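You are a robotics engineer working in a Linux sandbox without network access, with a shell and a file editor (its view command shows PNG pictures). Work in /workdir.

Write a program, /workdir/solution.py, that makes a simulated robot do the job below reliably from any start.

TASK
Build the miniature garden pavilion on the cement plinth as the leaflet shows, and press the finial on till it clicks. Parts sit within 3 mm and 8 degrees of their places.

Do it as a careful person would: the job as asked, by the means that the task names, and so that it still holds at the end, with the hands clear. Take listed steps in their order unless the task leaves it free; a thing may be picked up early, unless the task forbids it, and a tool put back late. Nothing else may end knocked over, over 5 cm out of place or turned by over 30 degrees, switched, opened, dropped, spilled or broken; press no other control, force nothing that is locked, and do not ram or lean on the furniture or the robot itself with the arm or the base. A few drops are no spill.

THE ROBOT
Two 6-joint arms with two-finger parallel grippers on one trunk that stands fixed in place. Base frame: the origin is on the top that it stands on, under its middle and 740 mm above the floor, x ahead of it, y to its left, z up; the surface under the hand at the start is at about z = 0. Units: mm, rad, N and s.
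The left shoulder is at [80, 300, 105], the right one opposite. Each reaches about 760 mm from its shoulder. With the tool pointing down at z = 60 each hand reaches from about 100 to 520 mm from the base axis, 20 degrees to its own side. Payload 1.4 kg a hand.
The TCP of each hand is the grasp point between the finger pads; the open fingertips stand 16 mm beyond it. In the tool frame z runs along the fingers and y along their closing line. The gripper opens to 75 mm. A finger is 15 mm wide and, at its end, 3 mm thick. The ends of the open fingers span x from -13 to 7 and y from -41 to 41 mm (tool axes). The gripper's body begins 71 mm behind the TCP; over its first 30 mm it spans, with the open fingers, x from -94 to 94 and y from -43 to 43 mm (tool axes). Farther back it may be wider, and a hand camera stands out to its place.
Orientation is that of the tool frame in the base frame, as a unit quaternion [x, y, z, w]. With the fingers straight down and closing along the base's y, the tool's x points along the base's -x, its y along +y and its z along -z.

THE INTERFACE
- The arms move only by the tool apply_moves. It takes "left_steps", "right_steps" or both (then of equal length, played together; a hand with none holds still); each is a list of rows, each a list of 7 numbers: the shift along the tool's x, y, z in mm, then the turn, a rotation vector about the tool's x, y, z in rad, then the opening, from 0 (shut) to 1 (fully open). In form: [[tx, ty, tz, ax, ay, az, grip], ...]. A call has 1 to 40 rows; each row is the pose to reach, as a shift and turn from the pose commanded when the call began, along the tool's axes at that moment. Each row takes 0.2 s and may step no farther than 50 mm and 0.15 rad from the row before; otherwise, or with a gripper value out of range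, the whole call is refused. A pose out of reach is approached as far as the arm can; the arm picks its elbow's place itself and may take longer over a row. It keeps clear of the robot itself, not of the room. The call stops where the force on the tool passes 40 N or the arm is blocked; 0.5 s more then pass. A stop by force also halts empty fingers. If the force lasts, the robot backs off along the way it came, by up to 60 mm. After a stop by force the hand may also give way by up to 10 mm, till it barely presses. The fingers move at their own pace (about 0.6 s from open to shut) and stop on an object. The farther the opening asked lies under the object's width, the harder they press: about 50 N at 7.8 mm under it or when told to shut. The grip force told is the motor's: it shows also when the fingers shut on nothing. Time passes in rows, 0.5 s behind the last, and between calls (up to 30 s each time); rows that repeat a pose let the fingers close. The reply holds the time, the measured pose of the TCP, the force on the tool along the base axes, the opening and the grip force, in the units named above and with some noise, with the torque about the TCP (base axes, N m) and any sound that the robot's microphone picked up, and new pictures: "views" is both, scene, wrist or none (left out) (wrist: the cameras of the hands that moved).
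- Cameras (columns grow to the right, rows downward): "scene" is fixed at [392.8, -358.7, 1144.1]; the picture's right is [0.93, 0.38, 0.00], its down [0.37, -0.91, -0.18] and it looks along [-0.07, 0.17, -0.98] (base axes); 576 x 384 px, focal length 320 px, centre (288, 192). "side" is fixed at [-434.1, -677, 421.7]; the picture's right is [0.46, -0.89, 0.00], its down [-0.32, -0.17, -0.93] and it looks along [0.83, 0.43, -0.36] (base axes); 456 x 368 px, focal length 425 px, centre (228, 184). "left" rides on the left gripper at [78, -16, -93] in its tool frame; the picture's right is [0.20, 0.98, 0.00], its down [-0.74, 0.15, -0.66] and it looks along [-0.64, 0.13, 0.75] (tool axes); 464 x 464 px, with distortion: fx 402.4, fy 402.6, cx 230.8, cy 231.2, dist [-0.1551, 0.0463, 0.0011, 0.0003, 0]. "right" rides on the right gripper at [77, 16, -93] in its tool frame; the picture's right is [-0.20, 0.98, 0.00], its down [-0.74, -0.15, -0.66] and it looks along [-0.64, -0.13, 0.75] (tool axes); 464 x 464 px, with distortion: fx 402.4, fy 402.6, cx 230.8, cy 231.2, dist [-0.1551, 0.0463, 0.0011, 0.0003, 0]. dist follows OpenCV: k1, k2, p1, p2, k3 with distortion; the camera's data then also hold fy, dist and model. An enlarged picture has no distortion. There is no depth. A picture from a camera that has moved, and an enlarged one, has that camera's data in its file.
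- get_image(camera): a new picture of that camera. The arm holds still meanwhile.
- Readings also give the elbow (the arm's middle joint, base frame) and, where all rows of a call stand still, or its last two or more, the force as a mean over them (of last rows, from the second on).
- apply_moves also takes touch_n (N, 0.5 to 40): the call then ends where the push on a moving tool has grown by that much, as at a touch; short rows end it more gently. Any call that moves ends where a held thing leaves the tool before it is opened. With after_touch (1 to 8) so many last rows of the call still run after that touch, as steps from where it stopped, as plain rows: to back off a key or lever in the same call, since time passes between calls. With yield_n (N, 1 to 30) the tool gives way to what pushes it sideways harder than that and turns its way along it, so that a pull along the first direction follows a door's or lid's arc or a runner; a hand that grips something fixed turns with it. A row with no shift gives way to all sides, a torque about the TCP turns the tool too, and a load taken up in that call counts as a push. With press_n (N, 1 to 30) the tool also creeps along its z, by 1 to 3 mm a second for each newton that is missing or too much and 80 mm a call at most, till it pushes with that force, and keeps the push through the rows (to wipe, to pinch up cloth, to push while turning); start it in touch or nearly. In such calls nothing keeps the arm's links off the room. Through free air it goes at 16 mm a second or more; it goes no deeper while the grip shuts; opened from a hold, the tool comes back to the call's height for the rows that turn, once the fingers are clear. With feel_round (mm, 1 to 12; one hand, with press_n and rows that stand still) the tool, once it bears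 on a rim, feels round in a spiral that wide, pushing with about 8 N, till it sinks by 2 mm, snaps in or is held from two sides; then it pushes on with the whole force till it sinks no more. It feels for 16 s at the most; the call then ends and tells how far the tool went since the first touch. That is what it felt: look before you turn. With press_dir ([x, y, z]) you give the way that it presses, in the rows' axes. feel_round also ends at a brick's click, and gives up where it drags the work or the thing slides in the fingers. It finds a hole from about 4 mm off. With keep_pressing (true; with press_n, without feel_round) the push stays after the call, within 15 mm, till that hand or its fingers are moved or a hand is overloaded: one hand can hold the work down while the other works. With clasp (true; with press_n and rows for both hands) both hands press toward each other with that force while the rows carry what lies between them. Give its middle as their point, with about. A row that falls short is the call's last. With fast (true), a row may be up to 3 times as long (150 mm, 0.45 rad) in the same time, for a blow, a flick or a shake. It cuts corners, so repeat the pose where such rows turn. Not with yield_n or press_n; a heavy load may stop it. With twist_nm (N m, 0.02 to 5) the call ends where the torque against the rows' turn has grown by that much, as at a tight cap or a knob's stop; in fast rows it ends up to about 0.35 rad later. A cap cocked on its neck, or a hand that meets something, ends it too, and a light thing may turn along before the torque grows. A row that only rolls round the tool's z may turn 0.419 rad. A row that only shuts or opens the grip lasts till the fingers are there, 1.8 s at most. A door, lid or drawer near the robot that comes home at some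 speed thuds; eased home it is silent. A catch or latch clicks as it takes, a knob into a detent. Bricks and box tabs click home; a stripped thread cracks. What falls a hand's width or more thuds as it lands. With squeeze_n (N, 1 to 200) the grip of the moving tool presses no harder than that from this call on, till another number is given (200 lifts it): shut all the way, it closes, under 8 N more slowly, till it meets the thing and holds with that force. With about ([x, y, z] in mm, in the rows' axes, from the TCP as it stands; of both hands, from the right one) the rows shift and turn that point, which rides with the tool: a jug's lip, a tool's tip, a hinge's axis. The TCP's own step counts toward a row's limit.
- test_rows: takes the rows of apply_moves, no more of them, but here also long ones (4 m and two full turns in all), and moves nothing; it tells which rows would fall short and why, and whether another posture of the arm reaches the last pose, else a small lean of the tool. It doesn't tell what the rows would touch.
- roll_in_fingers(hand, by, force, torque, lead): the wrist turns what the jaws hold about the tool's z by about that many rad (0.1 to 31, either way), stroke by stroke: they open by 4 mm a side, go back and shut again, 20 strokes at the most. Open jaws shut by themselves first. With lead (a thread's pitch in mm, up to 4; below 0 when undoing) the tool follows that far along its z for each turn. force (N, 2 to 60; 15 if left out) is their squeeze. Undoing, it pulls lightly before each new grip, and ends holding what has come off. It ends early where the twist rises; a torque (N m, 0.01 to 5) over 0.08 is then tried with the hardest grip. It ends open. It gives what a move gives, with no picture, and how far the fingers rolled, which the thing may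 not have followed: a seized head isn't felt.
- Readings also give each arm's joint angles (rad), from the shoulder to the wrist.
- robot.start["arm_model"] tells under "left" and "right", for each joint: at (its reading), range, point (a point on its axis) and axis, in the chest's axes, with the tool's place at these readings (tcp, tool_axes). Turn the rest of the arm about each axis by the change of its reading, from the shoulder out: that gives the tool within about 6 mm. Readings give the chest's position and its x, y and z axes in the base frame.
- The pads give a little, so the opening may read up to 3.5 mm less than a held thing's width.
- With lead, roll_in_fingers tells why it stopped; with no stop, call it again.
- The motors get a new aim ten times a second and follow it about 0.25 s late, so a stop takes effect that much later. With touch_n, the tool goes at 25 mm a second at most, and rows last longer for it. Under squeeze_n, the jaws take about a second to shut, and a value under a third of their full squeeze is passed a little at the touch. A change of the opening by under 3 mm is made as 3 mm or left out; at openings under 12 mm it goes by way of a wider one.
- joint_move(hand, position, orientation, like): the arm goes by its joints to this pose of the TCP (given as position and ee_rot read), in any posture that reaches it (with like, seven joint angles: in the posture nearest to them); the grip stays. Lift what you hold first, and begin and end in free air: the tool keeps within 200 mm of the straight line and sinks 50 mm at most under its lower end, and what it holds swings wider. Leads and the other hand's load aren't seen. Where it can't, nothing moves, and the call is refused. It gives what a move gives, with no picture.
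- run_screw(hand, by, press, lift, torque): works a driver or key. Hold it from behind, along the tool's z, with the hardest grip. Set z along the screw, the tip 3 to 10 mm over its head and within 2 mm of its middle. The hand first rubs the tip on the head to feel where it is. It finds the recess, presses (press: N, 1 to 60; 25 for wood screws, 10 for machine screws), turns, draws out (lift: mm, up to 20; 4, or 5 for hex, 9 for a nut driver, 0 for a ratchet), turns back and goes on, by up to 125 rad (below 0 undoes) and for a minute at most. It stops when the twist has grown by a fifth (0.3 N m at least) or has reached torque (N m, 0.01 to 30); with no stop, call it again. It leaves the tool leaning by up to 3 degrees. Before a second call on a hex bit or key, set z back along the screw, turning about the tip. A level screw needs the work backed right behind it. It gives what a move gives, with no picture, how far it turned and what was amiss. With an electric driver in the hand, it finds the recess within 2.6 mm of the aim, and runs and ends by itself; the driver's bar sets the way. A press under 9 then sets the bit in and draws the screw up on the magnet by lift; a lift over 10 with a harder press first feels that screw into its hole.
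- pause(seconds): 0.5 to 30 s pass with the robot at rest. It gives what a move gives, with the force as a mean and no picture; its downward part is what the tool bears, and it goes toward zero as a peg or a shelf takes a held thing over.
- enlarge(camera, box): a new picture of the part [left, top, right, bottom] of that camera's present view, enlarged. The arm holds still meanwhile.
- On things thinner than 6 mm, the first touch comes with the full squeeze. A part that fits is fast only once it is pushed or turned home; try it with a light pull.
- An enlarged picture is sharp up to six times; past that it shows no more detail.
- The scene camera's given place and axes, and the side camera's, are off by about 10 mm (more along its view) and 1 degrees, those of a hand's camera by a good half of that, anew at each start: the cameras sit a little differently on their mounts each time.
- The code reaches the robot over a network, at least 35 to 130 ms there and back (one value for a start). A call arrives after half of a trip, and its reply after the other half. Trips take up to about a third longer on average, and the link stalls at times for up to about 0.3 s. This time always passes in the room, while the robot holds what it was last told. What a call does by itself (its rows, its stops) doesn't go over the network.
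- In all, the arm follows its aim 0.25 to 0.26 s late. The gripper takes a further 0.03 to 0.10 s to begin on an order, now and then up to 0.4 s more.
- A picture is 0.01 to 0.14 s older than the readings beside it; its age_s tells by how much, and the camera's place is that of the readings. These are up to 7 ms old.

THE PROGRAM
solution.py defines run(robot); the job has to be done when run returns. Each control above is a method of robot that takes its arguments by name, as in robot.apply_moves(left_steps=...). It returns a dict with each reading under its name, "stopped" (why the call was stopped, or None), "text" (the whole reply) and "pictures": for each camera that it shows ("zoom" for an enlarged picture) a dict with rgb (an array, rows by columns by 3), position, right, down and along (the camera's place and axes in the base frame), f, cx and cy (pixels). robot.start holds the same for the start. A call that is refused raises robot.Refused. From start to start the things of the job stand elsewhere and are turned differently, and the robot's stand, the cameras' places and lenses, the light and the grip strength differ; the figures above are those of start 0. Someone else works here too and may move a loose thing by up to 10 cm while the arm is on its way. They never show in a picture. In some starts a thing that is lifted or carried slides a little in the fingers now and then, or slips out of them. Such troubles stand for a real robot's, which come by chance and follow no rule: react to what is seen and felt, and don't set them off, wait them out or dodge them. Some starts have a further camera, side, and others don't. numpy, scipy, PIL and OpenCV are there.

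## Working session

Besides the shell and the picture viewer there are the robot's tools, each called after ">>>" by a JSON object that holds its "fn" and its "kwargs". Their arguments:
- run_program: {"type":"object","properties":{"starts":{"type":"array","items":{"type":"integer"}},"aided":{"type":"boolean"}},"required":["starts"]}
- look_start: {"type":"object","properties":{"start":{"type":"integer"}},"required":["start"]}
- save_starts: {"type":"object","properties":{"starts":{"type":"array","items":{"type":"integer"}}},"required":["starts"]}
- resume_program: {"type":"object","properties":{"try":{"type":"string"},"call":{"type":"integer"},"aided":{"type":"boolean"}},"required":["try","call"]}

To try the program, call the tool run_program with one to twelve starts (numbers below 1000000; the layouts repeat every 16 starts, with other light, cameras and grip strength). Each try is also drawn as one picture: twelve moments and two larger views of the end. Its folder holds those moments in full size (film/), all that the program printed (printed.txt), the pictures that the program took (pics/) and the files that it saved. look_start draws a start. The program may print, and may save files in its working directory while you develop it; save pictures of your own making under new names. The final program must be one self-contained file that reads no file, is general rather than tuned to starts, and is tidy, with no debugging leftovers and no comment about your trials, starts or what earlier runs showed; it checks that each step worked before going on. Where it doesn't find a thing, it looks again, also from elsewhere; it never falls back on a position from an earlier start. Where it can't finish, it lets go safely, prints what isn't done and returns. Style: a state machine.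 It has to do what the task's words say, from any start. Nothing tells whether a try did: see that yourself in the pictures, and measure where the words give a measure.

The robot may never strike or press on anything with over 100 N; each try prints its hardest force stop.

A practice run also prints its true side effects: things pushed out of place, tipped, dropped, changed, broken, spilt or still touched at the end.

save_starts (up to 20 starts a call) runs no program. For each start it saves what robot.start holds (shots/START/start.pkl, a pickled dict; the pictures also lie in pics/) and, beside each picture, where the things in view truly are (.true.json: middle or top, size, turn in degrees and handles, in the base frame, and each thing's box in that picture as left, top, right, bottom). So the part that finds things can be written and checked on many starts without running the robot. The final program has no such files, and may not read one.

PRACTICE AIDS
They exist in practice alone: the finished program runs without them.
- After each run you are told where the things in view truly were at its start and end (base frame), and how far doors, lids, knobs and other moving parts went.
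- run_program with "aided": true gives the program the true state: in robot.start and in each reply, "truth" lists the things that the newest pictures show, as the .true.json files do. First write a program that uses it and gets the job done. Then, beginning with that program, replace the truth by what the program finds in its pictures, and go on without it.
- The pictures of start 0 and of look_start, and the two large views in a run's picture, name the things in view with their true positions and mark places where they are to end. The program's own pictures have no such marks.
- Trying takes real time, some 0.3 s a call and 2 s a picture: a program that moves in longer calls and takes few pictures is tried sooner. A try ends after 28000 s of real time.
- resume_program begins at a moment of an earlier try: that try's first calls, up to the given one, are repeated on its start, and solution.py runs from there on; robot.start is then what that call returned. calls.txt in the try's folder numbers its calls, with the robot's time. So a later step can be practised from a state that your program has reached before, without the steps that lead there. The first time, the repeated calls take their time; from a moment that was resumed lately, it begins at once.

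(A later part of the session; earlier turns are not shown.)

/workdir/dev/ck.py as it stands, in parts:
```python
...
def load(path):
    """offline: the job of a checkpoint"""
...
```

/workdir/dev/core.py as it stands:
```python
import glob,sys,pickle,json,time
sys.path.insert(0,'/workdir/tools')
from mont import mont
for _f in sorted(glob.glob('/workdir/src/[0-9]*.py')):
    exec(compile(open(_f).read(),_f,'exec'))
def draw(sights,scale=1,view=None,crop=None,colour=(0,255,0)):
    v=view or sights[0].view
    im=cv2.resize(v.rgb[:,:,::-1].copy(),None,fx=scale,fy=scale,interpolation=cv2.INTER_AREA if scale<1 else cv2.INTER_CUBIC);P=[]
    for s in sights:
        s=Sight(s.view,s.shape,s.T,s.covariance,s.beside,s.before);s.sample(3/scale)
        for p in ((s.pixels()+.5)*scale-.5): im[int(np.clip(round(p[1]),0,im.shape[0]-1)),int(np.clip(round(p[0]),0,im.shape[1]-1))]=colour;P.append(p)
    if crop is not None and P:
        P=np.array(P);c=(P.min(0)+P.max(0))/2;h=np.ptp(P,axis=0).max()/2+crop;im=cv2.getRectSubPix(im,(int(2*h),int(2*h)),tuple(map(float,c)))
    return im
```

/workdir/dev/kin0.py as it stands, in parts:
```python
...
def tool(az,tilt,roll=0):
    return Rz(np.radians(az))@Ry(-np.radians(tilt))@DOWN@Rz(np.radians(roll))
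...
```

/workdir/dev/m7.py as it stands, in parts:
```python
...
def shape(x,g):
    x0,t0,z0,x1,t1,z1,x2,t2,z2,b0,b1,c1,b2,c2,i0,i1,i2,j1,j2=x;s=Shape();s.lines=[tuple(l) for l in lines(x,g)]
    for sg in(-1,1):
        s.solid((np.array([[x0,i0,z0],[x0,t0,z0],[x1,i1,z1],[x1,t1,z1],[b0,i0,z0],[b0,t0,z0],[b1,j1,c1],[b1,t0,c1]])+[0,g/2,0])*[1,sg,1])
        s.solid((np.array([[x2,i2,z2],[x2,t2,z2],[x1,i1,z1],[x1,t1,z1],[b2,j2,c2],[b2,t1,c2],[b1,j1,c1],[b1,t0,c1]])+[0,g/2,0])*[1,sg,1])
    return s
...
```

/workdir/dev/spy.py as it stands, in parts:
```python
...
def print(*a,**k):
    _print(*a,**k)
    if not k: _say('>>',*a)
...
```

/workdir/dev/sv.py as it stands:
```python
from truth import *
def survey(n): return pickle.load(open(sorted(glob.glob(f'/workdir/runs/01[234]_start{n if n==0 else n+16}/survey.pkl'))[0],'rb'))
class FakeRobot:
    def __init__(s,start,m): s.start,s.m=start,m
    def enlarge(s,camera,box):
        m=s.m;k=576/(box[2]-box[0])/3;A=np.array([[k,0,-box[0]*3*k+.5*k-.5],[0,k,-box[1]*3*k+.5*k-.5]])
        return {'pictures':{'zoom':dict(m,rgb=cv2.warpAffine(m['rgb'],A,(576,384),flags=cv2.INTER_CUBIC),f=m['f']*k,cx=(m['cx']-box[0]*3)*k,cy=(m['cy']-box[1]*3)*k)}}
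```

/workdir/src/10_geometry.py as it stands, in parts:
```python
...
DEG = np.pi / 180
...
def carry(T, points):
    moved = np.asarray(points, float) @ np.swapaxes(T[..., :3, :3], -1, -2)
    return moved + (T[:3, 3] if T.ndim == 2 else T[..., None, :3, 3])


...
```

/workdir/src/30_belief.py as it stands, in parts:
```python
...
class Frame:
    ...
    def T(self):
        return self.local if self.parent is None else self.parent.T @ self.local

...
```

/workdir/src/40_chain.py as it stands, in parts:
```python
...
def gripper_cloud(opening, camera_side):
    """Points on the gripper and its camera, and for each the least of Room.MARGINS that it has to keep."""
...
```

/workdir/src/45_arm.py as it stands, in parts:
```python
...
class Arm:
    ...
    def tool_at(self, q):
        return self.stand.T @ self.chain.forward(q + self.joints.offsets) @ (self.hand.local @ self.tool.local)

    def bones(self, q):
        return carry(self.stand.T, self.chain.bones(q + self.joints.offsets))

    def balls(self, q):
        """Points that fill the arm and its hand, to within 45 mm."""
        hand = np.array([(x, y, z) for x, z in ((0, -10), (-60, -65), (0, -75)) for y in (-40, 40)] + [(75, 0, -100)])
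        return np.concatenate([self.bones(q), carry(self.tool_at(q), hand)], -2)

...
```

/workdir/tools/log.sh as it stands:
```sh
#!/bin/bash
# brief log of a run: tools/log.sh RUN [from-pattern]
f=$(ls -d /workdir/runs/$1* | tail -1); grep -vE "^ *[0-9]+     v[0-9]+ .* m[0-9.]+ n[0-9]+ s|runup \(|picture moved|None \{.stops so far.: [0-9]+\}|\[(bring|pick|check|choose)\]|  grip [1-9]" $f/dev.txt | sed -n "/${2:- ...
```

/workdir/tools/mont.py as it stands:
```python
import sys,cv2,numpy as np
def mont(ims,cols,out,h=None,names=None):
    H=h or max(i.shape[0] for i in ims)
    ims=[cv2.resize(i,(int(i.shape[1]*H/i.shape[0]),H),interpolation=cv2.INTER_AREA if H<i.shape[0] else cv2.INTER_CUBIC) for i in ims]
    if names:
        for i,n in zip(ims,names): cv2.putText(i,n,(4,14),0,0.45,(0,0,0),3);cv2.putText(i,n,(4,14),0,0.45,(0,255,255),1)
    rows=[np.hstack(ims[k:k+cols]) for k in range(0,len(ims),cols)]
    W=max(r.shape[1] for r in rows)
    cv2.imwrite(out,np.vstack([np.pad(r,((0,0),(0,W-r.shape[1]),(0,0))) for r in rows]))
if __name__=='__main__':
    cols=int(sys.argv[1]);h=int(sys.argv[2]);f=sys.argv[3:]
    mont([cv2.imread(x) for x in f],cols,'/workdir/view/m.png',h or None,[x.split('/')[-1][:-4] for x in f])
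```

```bash
cd /workdir && grep -n -iE "snap|pop" runs/02[3-6]*/dev.txt | cut -c1-200; tools/log.sh 026_start34 "finial sits 3.7" 150 | head -5;  grep -n -B42 -A8 "finial sits 3.7" runs/026_start34/dev.txt | grep -v " v[0-9]" | cut -c1-170
```

```text
runs/024_start19/dev.txt:38: 519   SOUND ['heard: snap']
runs/024_start19/dev.txt:39: 519   !! apply_moves None {'heard': 'snap'}
runs/024_start19/dev.txt:50: 531   SOUND ['heard: pop']
runs/024_start19/dev.txt:51: 531   !! apply_moves None {'heard': 'pop'}
runs/025_start41/dev.txt:949: 694   SOUND ['heard: snap']
runs/025_start41/dev.txt:950: 694   !! apply_moves None {'heard': 'snap', 'stops so far': 1}
runs/026_start34/dev.txt:1957:1438   SOUND ['heard: snap']
runs/026_start34/dev.txt:1958:1438   !! apply_moves None {'heard': 'snap'}
runs/026_start34/dev.txt:1983:1467   SOUND ['heard: pop']
runs/026_start34/dev.txt:1984:1467   !! apply_moves None {'heard': 'pop'}
runs/026_start34/dev.txt:1985:1471   SOUND ['heard: snap']
runs/026_start34/dev.txt:1986:1471   !! apply_moves None {'heard': 'snap'}
1481 >> check: the finial sits 3.7 mm off its place
1481 [recover] t=1966 call=1434
1482 [survey] t=1971 call=1437
1491 errand finial left tilt 60 hold (0.0 0.0 10.0) cost 7.9 drop 0 place (0.0 0.0 211.5)
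1508 >> reach: the fingers do not come to the finial
1963-1440   dip ->sink call=1403 (3.1 -0.4 -9.3 0.7 0.8 0.2) F(-1.0 -0.8 6.8) 
1968-1445   sink ->press call=1406 (2.6 -0.1 -8.8 0.1 -0.5 0.2) F(1.5 0.0 2.8) 
1969-1445 [press] t=1928 call=1406
1970-1446      lean (-0.0 -0.0 -3.0) lag (0.1 0.2 -0.5 0.1 0.1 -0.0) tool (376.2 -196.7 229.8) F(0.2 -0.3 2.4)
1971-1447      lean (-0.0 -0.0 -6.0) lag (0.1 0.8 0.1 1.4 0.4 -0.0) tool (376.1 -197.1 229.9) F(-0.3 -0.4 2.2)
1972-1448      lean (-0.0 -0.0 -9.0) lag (0.1 1.4 0.8 2.5 0.7 -0.0) tool (375.9 -196.6 229.5) F(0.1 0.1 4.1)
1973-1450      lean (-0.0 -0.0 -12.0) lag (0.1 1.9 1.6 3.5 0.9 -0.1) tool (376.1 -197.1 229.3) F(-0.1 -0.5 7.2)
1974-1451      lean (-0.0 -0.0 -15.0) lag (0.2 2.4 2.5 4.6 1.2 -0.1) tool (376.7 -197.0 229.3) F(-0.5 0.2 11.1)
1975-1452      lean (-0.0 -0.0 -18.0) lag (0.2 3.0 3.1 5.9 1.6 -0.1) tool (376.8 -196.2 228.9) F(0.3 -0.7 14.2)
1976-1454      lean (-0.0 -0.0 -21.0) lag (0.2 3.6 3.8 7.0 1.9 -0.1) tool (376.7 -196.8 228.9) F(-0.6 -0.6 17.5)
1977-1455      lean (-0.0 -0.0 -24.0) lag (0.2 4.4 3.9 8.4 2.2 -0.1) tool (375.5 -196.4 227.2) F(-1.0 -1.4 17.9)
1978-1456      lean (-0.0 -0.0 -27.0) lag (0.1 4.6 4.5 9.3 2.4 -0.1) tool (375.8 -196.0 223.1) F(-1.3 -1.2 18.9)
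1979-1458      lean (-0.0 -0.0 -30.0) lag (0.2 5.2 5.2 9.9 2.7 -0.2) tool (376.0 -196.7 223.0) F(-1.6 -1.1 23.5)
1980-1459      lean (-0.0 -0.0 -33.0) lag (0.1 5.6 6.2 10.9 2.9 -0.3) tool (376.4 -195.8 223.1) F(-1.4 -1.0 26.6)
1981-1461      lean (-0.0 -0.0 -36.0) lag (0.2 6.2 7.0 11.9 3.2 -0.2) tool (376.7 -195.9 223.3) F(-1.3 -0.7 28.6)
1982-1463      lean (-0.0 -0.0 -39.0) lag (0.2 6.8 7.8 13.0 3.7 -0.3) tool (377.0 -195.4 223.3) F(-2.9 -1.7 32.1)
1983-1467   SOUND ['heard: pop']
1984-1467   !! apply_moves None {'heard': 'pop'}
1985-1471   SOUND ['heard: snap']
1986-1471   !! apply_moves None {'heard': 'snap'}
1987-1474   grip 26 25.5
1988-1474 [check] t=1955 call=1426
2001:1481 >> check: the finial sits 3.7 mm off its place
2002-1481 [recover] t=1966 call=1434
2003-1482   grip 26 25.5
2004-1482 [survey] t=1971 call=1437
2008-1491 [choose] t=1989 call=1453
2009-1491   errand finial left tilt 60 hold (0.0 0.0 10.0) cost 7.9 drop 0 place (0.0 0.0 211.5)
```

```bash
cd /workdir && sed -n '/call=719/,/call=733/p' runs/025_start41/dev.txt | cut -c1-150 | head -40; tail -25 runs/025_start41/calls.txt | cut -c1-260; cat dev/ck.py; cat dev/t_plan.py | head -60
```

```text
 683   sink ->press call=719 (1.8 -0.3 -8.2 -0.4 -0.2 0.3) F(2.6 0.4 4.6) 
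 683 [press] t=1036 call=719
 685   !! apply_moves None {'stops so far': 1}
 686   !! apply_moves None {'stops so far': 1}
 687   !! apply_moves None {'stops so far': 1}
 689   !! apply_moves None {'stops so far': 1}
 690   !! apply_moves None {'stops so far': 1}
 691   !! apply_moves None {'stops so far': 1}
 693   !! apply_moves None {'stops so far': 1}
 694   SOUND ['heard: snap']
 694   !! apply_moves None {'heard': 'snap', 'stops so far': 1}
 696   !! apply_moves None {'stops so far': 1}
 698   !! apply_moves None {'stops so far': 1}
 699   !! apply_moves None {'stops so far': 1}
 701   !! apply_moves None {'stops so far': 1}
 701   grip 26 25.7
 701   !! apply_moves None {'stops so far': 1}
 701 [check] t=1054 call=732
 702     v255 finial m0.69 n60 s0 (0.5 0.1 -0.2 -0.5 -0.1 0.0)
 702 >> The finial is in its place.
 702   checked (0.9 -0.7 -0.2 -0.4 0.2 0.0) at (412.0 -217.9 224.8)
 702 [choose] t=1054 call=733
710 1025.5 s apply_moves
711 1025.5 s enlarge
712 1027.1 s apply_moves
713 1029.5 s apply_moves
714 1029.5 s enlarge
715 1031.5 s apply_moves
716 1033.3 s apply_moves
717 1033.3 s enlarge
718 1036.5 s apply_moves
719 1036.5 s enlarge
720 1037.7 s apply_moves
721 1039.0 s apply_moves
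722 1040.2 s apply_moves
723 1041.3 s apply_moves
724 1042.5 s apply_moves
725 1043.7 s apply_moves
726 1044.8 s apply_moves
727 1046.0 s apply_moves
728 1047.3 s apply_moves
729 1048.5 s apply_moves
730 1049.5 s apply_moves
731 1050.8 s apply_moves
732 1053.6 s apply_moves
733 1053.7 s enlarge
734 1059.1 s apply_moves
from core import *
import os,types,re
def load(path):
    """offline: the job of a checkpoint"""
    src=open('/workdir/dev/spy.py').read().replace("open('dev.txt','w')","sys.stdout")
    import core
    g=vars(core)
    if '_Un' not in g: exec(src,g);g['_KEEP']=False
    path=glob.glob('/workdir/runs/'+path+'*')[0]
    robot=types.SimpleNamespace(Refused=KeyError)
    u=g['_Un'](open(path,'rb'));u.robot=robot
    job,n,first,top=u.load();robot.start=robot.first=first;job.world.top=lambda:top
    return job
from sv import *
M=pickle.load(open('mosaics.pkl','rb'))
LEAF.update({0:(569,193,-107),1:(645,275,-91),2:(647,157,-89),4:(605,158,-89),5:(639,263,-91),6:(626,226,-88),7:(644,223,-90),8:(648,144,-91),9:(625,101,-91),10:(657,532,-89),11:(630,136,-90),13:(663,256,-88),15:(630,140,-89)})
def world(n):
    s=survey(n);w=World(FakeRobot(s['start'],M[n][0]));w.scene.reset(None,M[n][1],spread(1,.1));w.overview=View(M[n][0],w.scene)
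    top=w.top();top[1,0]=745;w.top=lambda:top
    for a in w.arms: a.read(a.chain.forward(a.HOME))
    for k,T in layout(n):
        t=next(t for t in w.things if t.kind is k and not t.known);w.lay(t,T,1,1)
        if k in(POST,SCREEN,RAILING): t.reset(None,T,spread(1,1))
    for t in w.parts:
        if t.kind in(POST,SCREEN,RAILING): t.hang_on(w.rack);t.sunk=12
    return w
if __name__=='__main__':
  for n in map(int,sys.argv[1:]):
    t0=time.time();w=world(n);out=[]
    for step in LEAFLET_STEPS:
        todo=list(step)
        while todo:
            pl=hardest_first(w,todo);todo.remove(pl);parts=[p for p in w.parts if p.kind is pl.kind and p.known and not p.place]
            if not parts: continue
            txt=pl.kind.name.split()[-1][:4]
            for k in range(3):
                e=plan(w,pl,parts,[])
                if e is None: txt+=':***';part=parts[0];break
                txt+=f':{e.arm.side[0]}{e.grasp.tilt}/{e.cost:.0f}'+(f'd{e.drop}' if e.drop else '');part=e.part
                if e.place: break
                w.lay(part,e.put,1,1)
            part.reset(w.plinth,pl.T,spread(1,1));part.place=pl;out.append(txt)
    print(n,' '.join(out),f'{time.time()-t0:.0f}s',flush=True)
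```

```bash
cd /workdir && grep -n -E "v42[0-9] |v43[0-3] " runs/026_start34/dev.txt | cut -c1-120; python3 tools/mont.py 3 560 runs/026_start34/v424.jpg runs/026_start34/v426.jpg runs/026_start34/v431.jpg runs/026_start34/r431.jpg runs/026_start34/v432.jpg runs/026_start34/r432.jpg
```

```text
1482: 981     v420 leaflet m0.83 n273 s5 (-1.7 4.2 0.4 0.0 0.2 -0.3)
1483: 981     v420 plinth m0.78 n244 s1 (-0.4 -0.3 -0.0 0.0 -0.0 0.0)
1484: 981     v420 parts holder m0.97 n178 s0 (0.6 -0.1 -0.0 -0.0 -0.0 -0.1)
1490: 985     v421 finial m0.69 n55 s1 (0.5 -0.2 -0.3 -0.1 0.0 0.0)
1491: 986     v422 finial m0.65 n57 s4 (-0.6 0.5 0.1 -0.1 -0.0 -0.0)
1492: 988     v423 finial m0.74 n62 s1 (-0.1 -0.1 0.4 0.0 -0.2 0.0)
1494: 989     v424 finial m0.67 n62 s1 (0.3 -0.3 -0.0 0.0 -0.1 0.0)
1496: 991     v425 finial m0.75 n62 s0 (0.0 -0.1 -0.2 -0.0 -0.1 -0.0)
1499: 994     v426 finial m0.85 n35 s0 (2.2 -0.1 -0.0 0.4 -1.0 -0.0)
1501: 997     v427 small roof m0.75 n78 s0 (0.1 0.3 -0.3 0.0 -0.0 -0.0)
1502: 997     v427 finial m0.77 n35 s0 (0.6 -0.1 -0.1 0.1 -0.2 -0.0)
1503: 999     v428 small roof m0.67 n127 s0 (0.2 -0.2 0.0 0.0 -0.1 0.2)
1504: 999     v428 finial m0.78 n34 s0 (0.5 -0.1 -0.1 0.0 0.1 -0.0)
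1506:1002     v429 plinth m0.84 n130 s1 (-0.4 -0.6 -0.4 -0.0 0.0 -0.2)
1507:1003     v430 small roof m0.70 n281 s7 (0.2 -1.0 0.7 0.4 -0.1 0.4)
1508:1003     v430 finial False m0.43 n29 (0.30 0.06)
1509:1004     v431 small roof m0.68 n125 s1 (0.2 -0.0 -0.1 -0.0 -0.0 -0.0)
1510:1004     v431 finial m0.78 n35 s0 (0.3 -0.1 -0.1 -0.0 0.0 -0.0)
1513:1006     v432 small roof m0.70 n281 s3 (-0.3 -0.3 0.2 0.2 -0.0 0.1)
1514:1007     v432 finial False m0.42 n27 (0.29 0.05)
1515:1007     v433 small roof m0.63 n176 s2 (-0.5 -0.5 -0.1 -0.0 -0.0 0.1)
1516:1007     v433 finial m0.72 n34 s0 (0.1 -0.0 -0.0 0.1 0.0 0.0)
```

View /workdir/view/m.png

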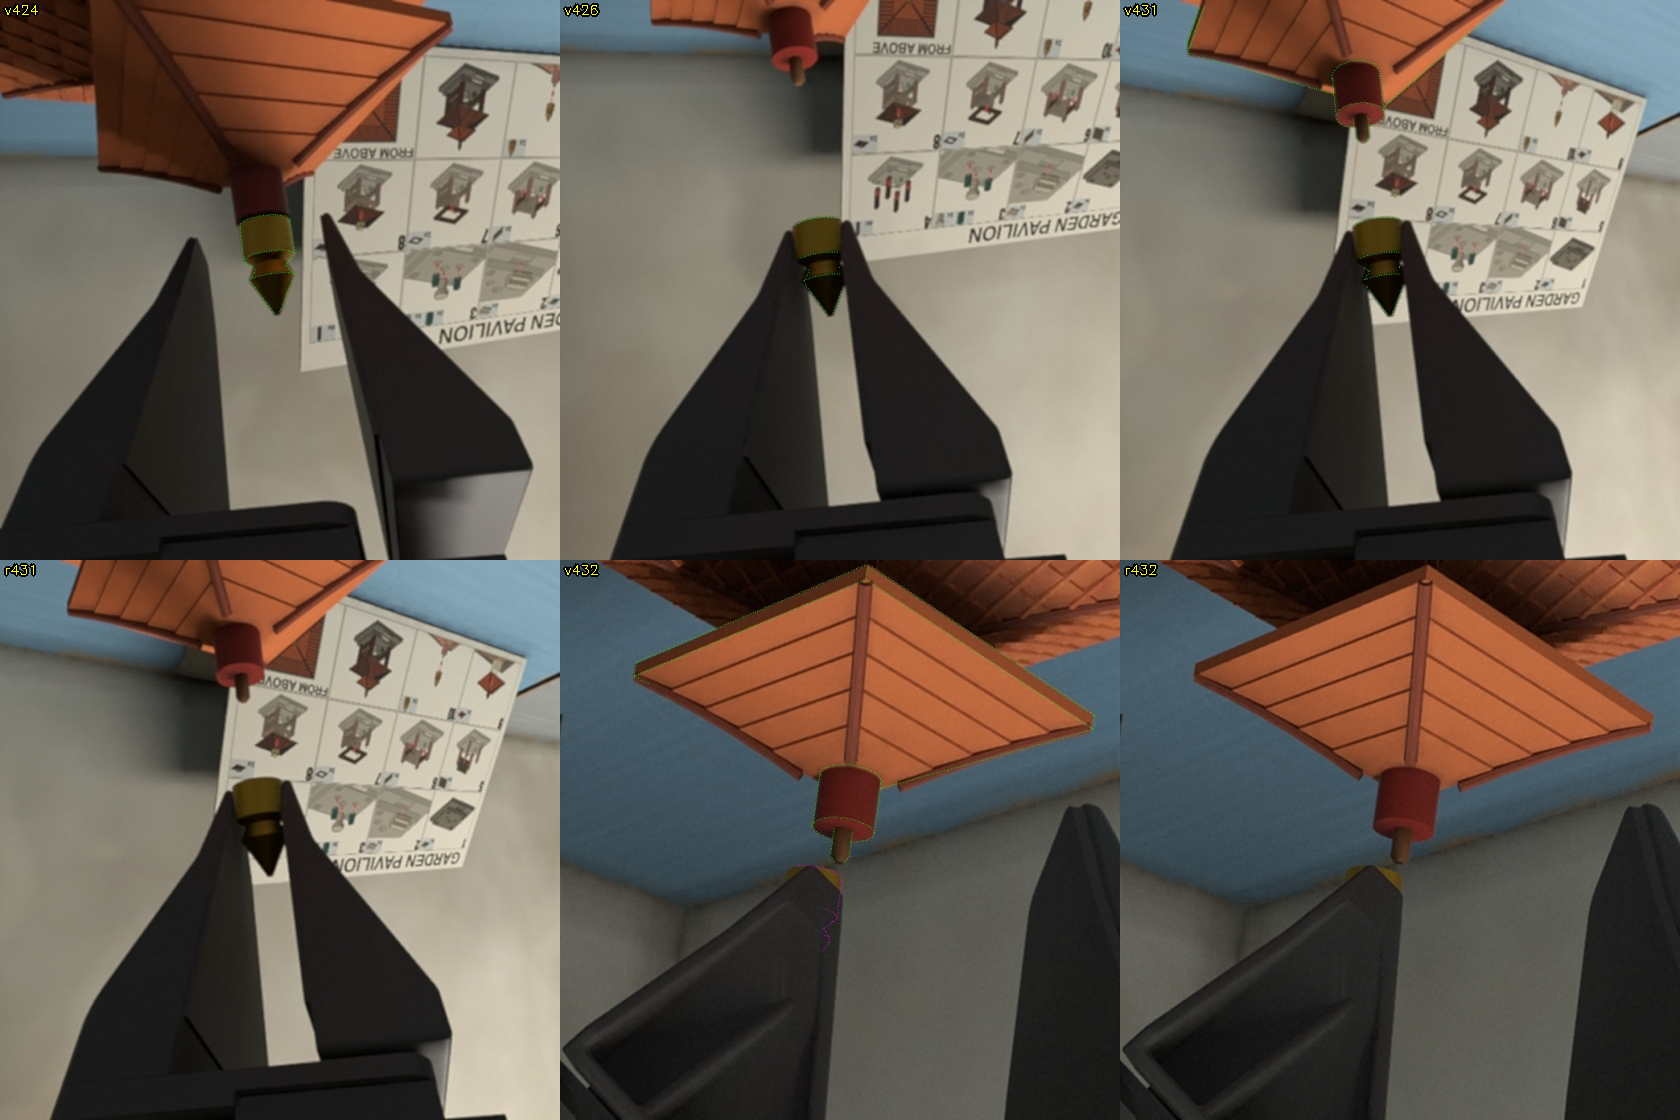

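```bash
cd /workdir && grep -l "held thing left" runs/*/dev.txt runs/*/printed.txt 2>/dev/null; for f in $(grep -l "held thing left" runs/*/dev.txt); do echo "== $f"; grep -B14 -m1 "held thing left" $f | grep -v "    v[0-9]" | cut -c1-160; done; sed -n 74,96p runs/026_start42/dev.txt | cut -c1-150; sed -n 58,76p runs/026_start42/calls.txt
```

```text
runs/017_start13/dev.txt
runs/021_start17/dev.txt
runs/026_start42/dev.txt
runs/017_start13/printed.txt
runs/021_start17/printed.txt
runs/026_start42/printed.txt
== runs/017_start13/dev.txt
   42   grip 68 68.0
   45    find step block True [188.3, -376.4, 10.0] 133
   45 [take_hold] t=81 call=45
   48      runup [0.07, 0.2, 0.02, 0.06, -0.11, -0.43] [-0.4, 1.0, -0.5]
   50      runup [0.13, -0.07, 0.0, 0.0, -0.07, -0.13] [0.3, 0.5, 0.2]
   50   around [0.5, -0.2, -0.3, -0.1, 0.1, -0.2]
   51   grip 0 45.1
   53 [put] t=99 call=58
   55   !! apply_moves stopped in row 11 (right hand): the held thing left the tool; the commanded pose is now the measured one {'stopped in row 11 (right hand)
== runs/021_start17/dev.txt
  41   offsets (-0.33 0.04 -0.11 -1.28 -0.90 -2.72) mount (-1.3 -3.6 3.8 0.6 0.2 -0.5)
  41 [choose] t=82 call=41
  42   errand step block right tilt 10 hold (0.0 7.0 15.5) cost 7.7 drop 0 place (0.0 -87.2 7.0)
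  42 [pick] t=82 call=41
  42   grip 68 67.9
  44    find step block True (358.1 -375.9 10.0) yaw 20 lean 0
  47      runup (0.23 -0.12 0.11 0.04 -0.09 0.12) (-0.2 1.6 0.2)
  48   around (1.1 1.2 0.0 -0.1 0.2 -0.0) runups 1
  48   grip 0 45.2
  49   !! apply_moves stopped in row 9 (right hand): the held thing left the tool; the commanded pose is now the measured one {}
== runs/026_start42/dev.txt
  63      picture moved (-1.0 0.1 0.5 0.0 -0.0 -0.0)
  64      picture moved (0.7 -0.1 1.4 0.1 -0.0 -0.1)
  64   watcher (-285 -127 117) own (-16 105 79)
  65   !! apply_moves None {'left hand out of reach, approached as far as the arm can': 'row 3 (row 3: the arm would meet the other arm; short by 6.0 mm and 0.0
  67      runup (-0.29 -1.27 0.16 0.35 -0.47 -0.64) (-0.3 0.8 8.5)
  70   !! apply_moves stopped in row 7 (left hand): the held thing left the tool; the commanded pose is now the measured one {}
  54 [bring] t=124 call=59
  56     v23 plinth m0.82 n440 s2 (-0.0 -1.2 -1.5 0.1 -0.1 -0.0)
  56     v23 step block m0.76 n158 s3 (0.1 -0.8 0.6 -0.2 -0.1 0.1)
  58     v24 plinth m0.79 n478 s2 (-0.1 -0.1 0.2 0.1 0.1 -0.1)
  58     v24 step block m0.67 n159 s2 (0.1 -0.7 0.5 -0.0 -0.1 0.1)
  62   !! apply_moves None {'right hand out of reach, approached as far as the arm can': 'row 23 (row 23: the arm would meet the other arm; short by 1
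  63      picture moved (-1.0 0.1 0.5 0.0 -0.0 -0.0)
  63     v25 plinth m0.83 n233 s2 (-6.5 16.5 -9.0 2.6 -0.5 0.4)
  63     v26 plinth m0.87 n352 s0 (0.3 0.1 0.2 0.1 -0.0 0.0)
  64     v26 step block m0.72 n73 s0 (-0.1 0.1 -2.0 0.9 0.4 0.2)
  64      picture moved (0.7 -0.1 1.4 0.1 -0.0 -0.1)
  64     v27 plinth m0.78 n477 s1 (0.0 0.2 -0.2 0.0 0.0 -0.0)
  64     v27 step block m0.69 n161 s1 (0.1 -1.1 2.8 -1.1 -0.5 -0.2)
  64   watcher (-285 -127 117) own (-16 105 79)
  65   !! apply_moves None {'left hand out of reach, approached as far as the arm can': 'row 3 (row 3: the arm would meet the other arm; short by 6.0 
  67      runup (-0.29 -1.27 0.16 0.35 -0.47 -0.64) (-0.3 0.8 8.5)
  67     v28 plinth m0.86 n309 s0 (0.0 0.1 0.0 0.0 0.0 -0.0)
  67     v28 step block m0.76 n53 s6 (-0.5 2.7 -1.2 0.0 0.3 0.2)
  68     v29 plinth m0.75 n481 s3 (-1.1 -0.4 -0.0 0.1 0.1 0.1)
  68     v29 step block m0.67 n157 s3 (0.1 -0.6 0.5 0.2 0.0 0.1)
  70   !! apply_moves stopped in row 7 (left hand): the held thing left the tool; the commanded pose is now the measured one {}
  70 >> hover: the left arm was stopped: stopped in row 7 (left hand): the held thing left the tool; the commanded pose is now the measured one
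  70 [recover] t=146 call=74
58 123.7 s apply_moves
59 123.8 s enlarge
60 127.9 s apply_moves
61 128.0 s enlarge
62 130.0 s apply_moves
63 130.1 s enlarge
64 136.1 s apply_moves
65 136.9 s joint_move
66 137.0 s enlarge
67 137.4 s enlarge
68 137.7 s enlarge
69 139.3 s apply_moves
70 142.1 s apply_moves
71 142.2 s enlarge
72 142.4 s enlarge
73 143.9 s apply_moves
74 145.8 s apply_moves
75 146.8 s apply_moves
76 148.0 s apply_moves
```

```bash
cd /workdir && tail -32 runs/026_start34/dev.txt | grep -v "    v[0-9]" | cut -c1-150; grep -h "out of reach" runs/02*/dev.txt | cut -c1-220 | head -20; cat > dev/t_apart.py <<'E'
from ck import *
job=load('026_start42/ck0074');w=job.world;a,b=w.arms
def pts(arm,q):
    p,g=gripper_cloud(round(arm.opening),arm.camera_side);P=carry(arm.tool_at(q),p)
    return np.concatenate([P[5::12],P[g>0][-32::3],arm.bones(q)])
for x,y in (a,b),(b,a):
    D=np.linalg.norm(pts(x,x.q)[:,None]-y.balls(y.q),axis=-1);i,j=np.unravel_index(D.argmin(),D.shape);print(x.side,D.min(),i,len(D),j,D.shape[1],pts(x,x.q)[i],y.balls(y.q)[j])
print(a.q/DEG,b.q/DEG,a.tool.T[:3,3],b.tool.T[:3,3])
E
cd dev && python3 t_apart.py
```

```text
1825      runup (-0.14 0.38 0.00 0.40 -0.13 0.08) (1.3 0.2 -5.1)
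1829      runup (0.03 0.28 0.20 0.38 0.03 0.14) (-0.1 -0.2 -5.6)
1832      runup (0.02 0.15 0.15 0.62 -0.18 -0.03) (-0.6 -0.1 -4.9)
1837      runup (0.01 0.23 0.03 0.73 -0.28 0.13) (-0.7 -0.4 -5.3)
1841      runup (-0.03 0.04 0.03 0.82 -0.06 -0.13) (0.2 0.3 -3.7)
1844      runup (0.03 0.01 -0.05 0.67 0.16 0.16) (0.2 -0.1 -2.2)
1845   hover ->dip call=1775 (-0.4 -0.2 0.4 -0.3 0.4 -0.0) F(0.4 -0.2 1.3) runups 7 miss 0.3
1846      lean (-0.0 -0.0 -2.5) lag (0.3 0.9 1.0 -1.1 0.7 -0.6) tool (379.7 -179.7 226.8) F(-0.1 -0.7 1.6)
1847      lean (-0.0 -0.0 -2.5) lag (0.3 1.7 1.5 1.6 0.5 -0.7) tool (379.6 -179.5 226.6) F(0.2 0.3 4.3)
1849      lean (-0.0 -0.0 -2.5) lag (0.2 2.5 2.1 4.2 0.4 -0.7) tool (379.2 -179.8 227.0) F(-0.2 1.1 5.4)
1851   dip ->withdraw call=1780 (0.6 -1.8 -2.2 0.3 -0.4 -0.2) F(0.0 0.1 7.7) 
1857 >> withdraw: the finial does not go into its place
1857 [recover] t=2471 call=1783
1859   grip 0 13.6
1860 [put_away] t=2476 call=1786
1864 [report] t=2480 call=1787
1864 >> Not put in place: finial
1864 END 1787 calls 14 tries
 710   !! apply_moves None {'right hand out of reach, approached as far as the arm can': "row 1 (row 1: the arm can't take that pose from this posture; short by 0.0 mm and 0.052 rad)"}
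  62   !! apply_moves None {'right hand out of reach, approached as far as the arm can': 'row 23 (row 23: the arm would meet the other arm; short by 10.0 mm and 0.017 rad)'}
  65   !! apply_moves None {'left hand out of reach, approached as far as the arm can': 'row 3 (row 3: the arm would meet the other arm; short by 6.0 mm and 0.017 rad)'}
left 117.08214081361973 45 56 23 27 [315.87470201 294.94923021 346.50923504] [300.06354428 212.03955906 265.36601956]
right 108.98071760563893 2 56 4 27 [251.55913674 221.99505166 214.31290392] [181.23571952 297.65920274 249.04545408]
[  1.35138671  35.38158194  74.49889752  66.49044216  70.00709404
 -92.22169272] [ 65.5946232   32.96590549  61.91524402  40.25039576 112.59457123
  30.21128893] [488.00489635 272.11758233  49.20999019] [322.46638773 193.5699809  172.72700355]
```

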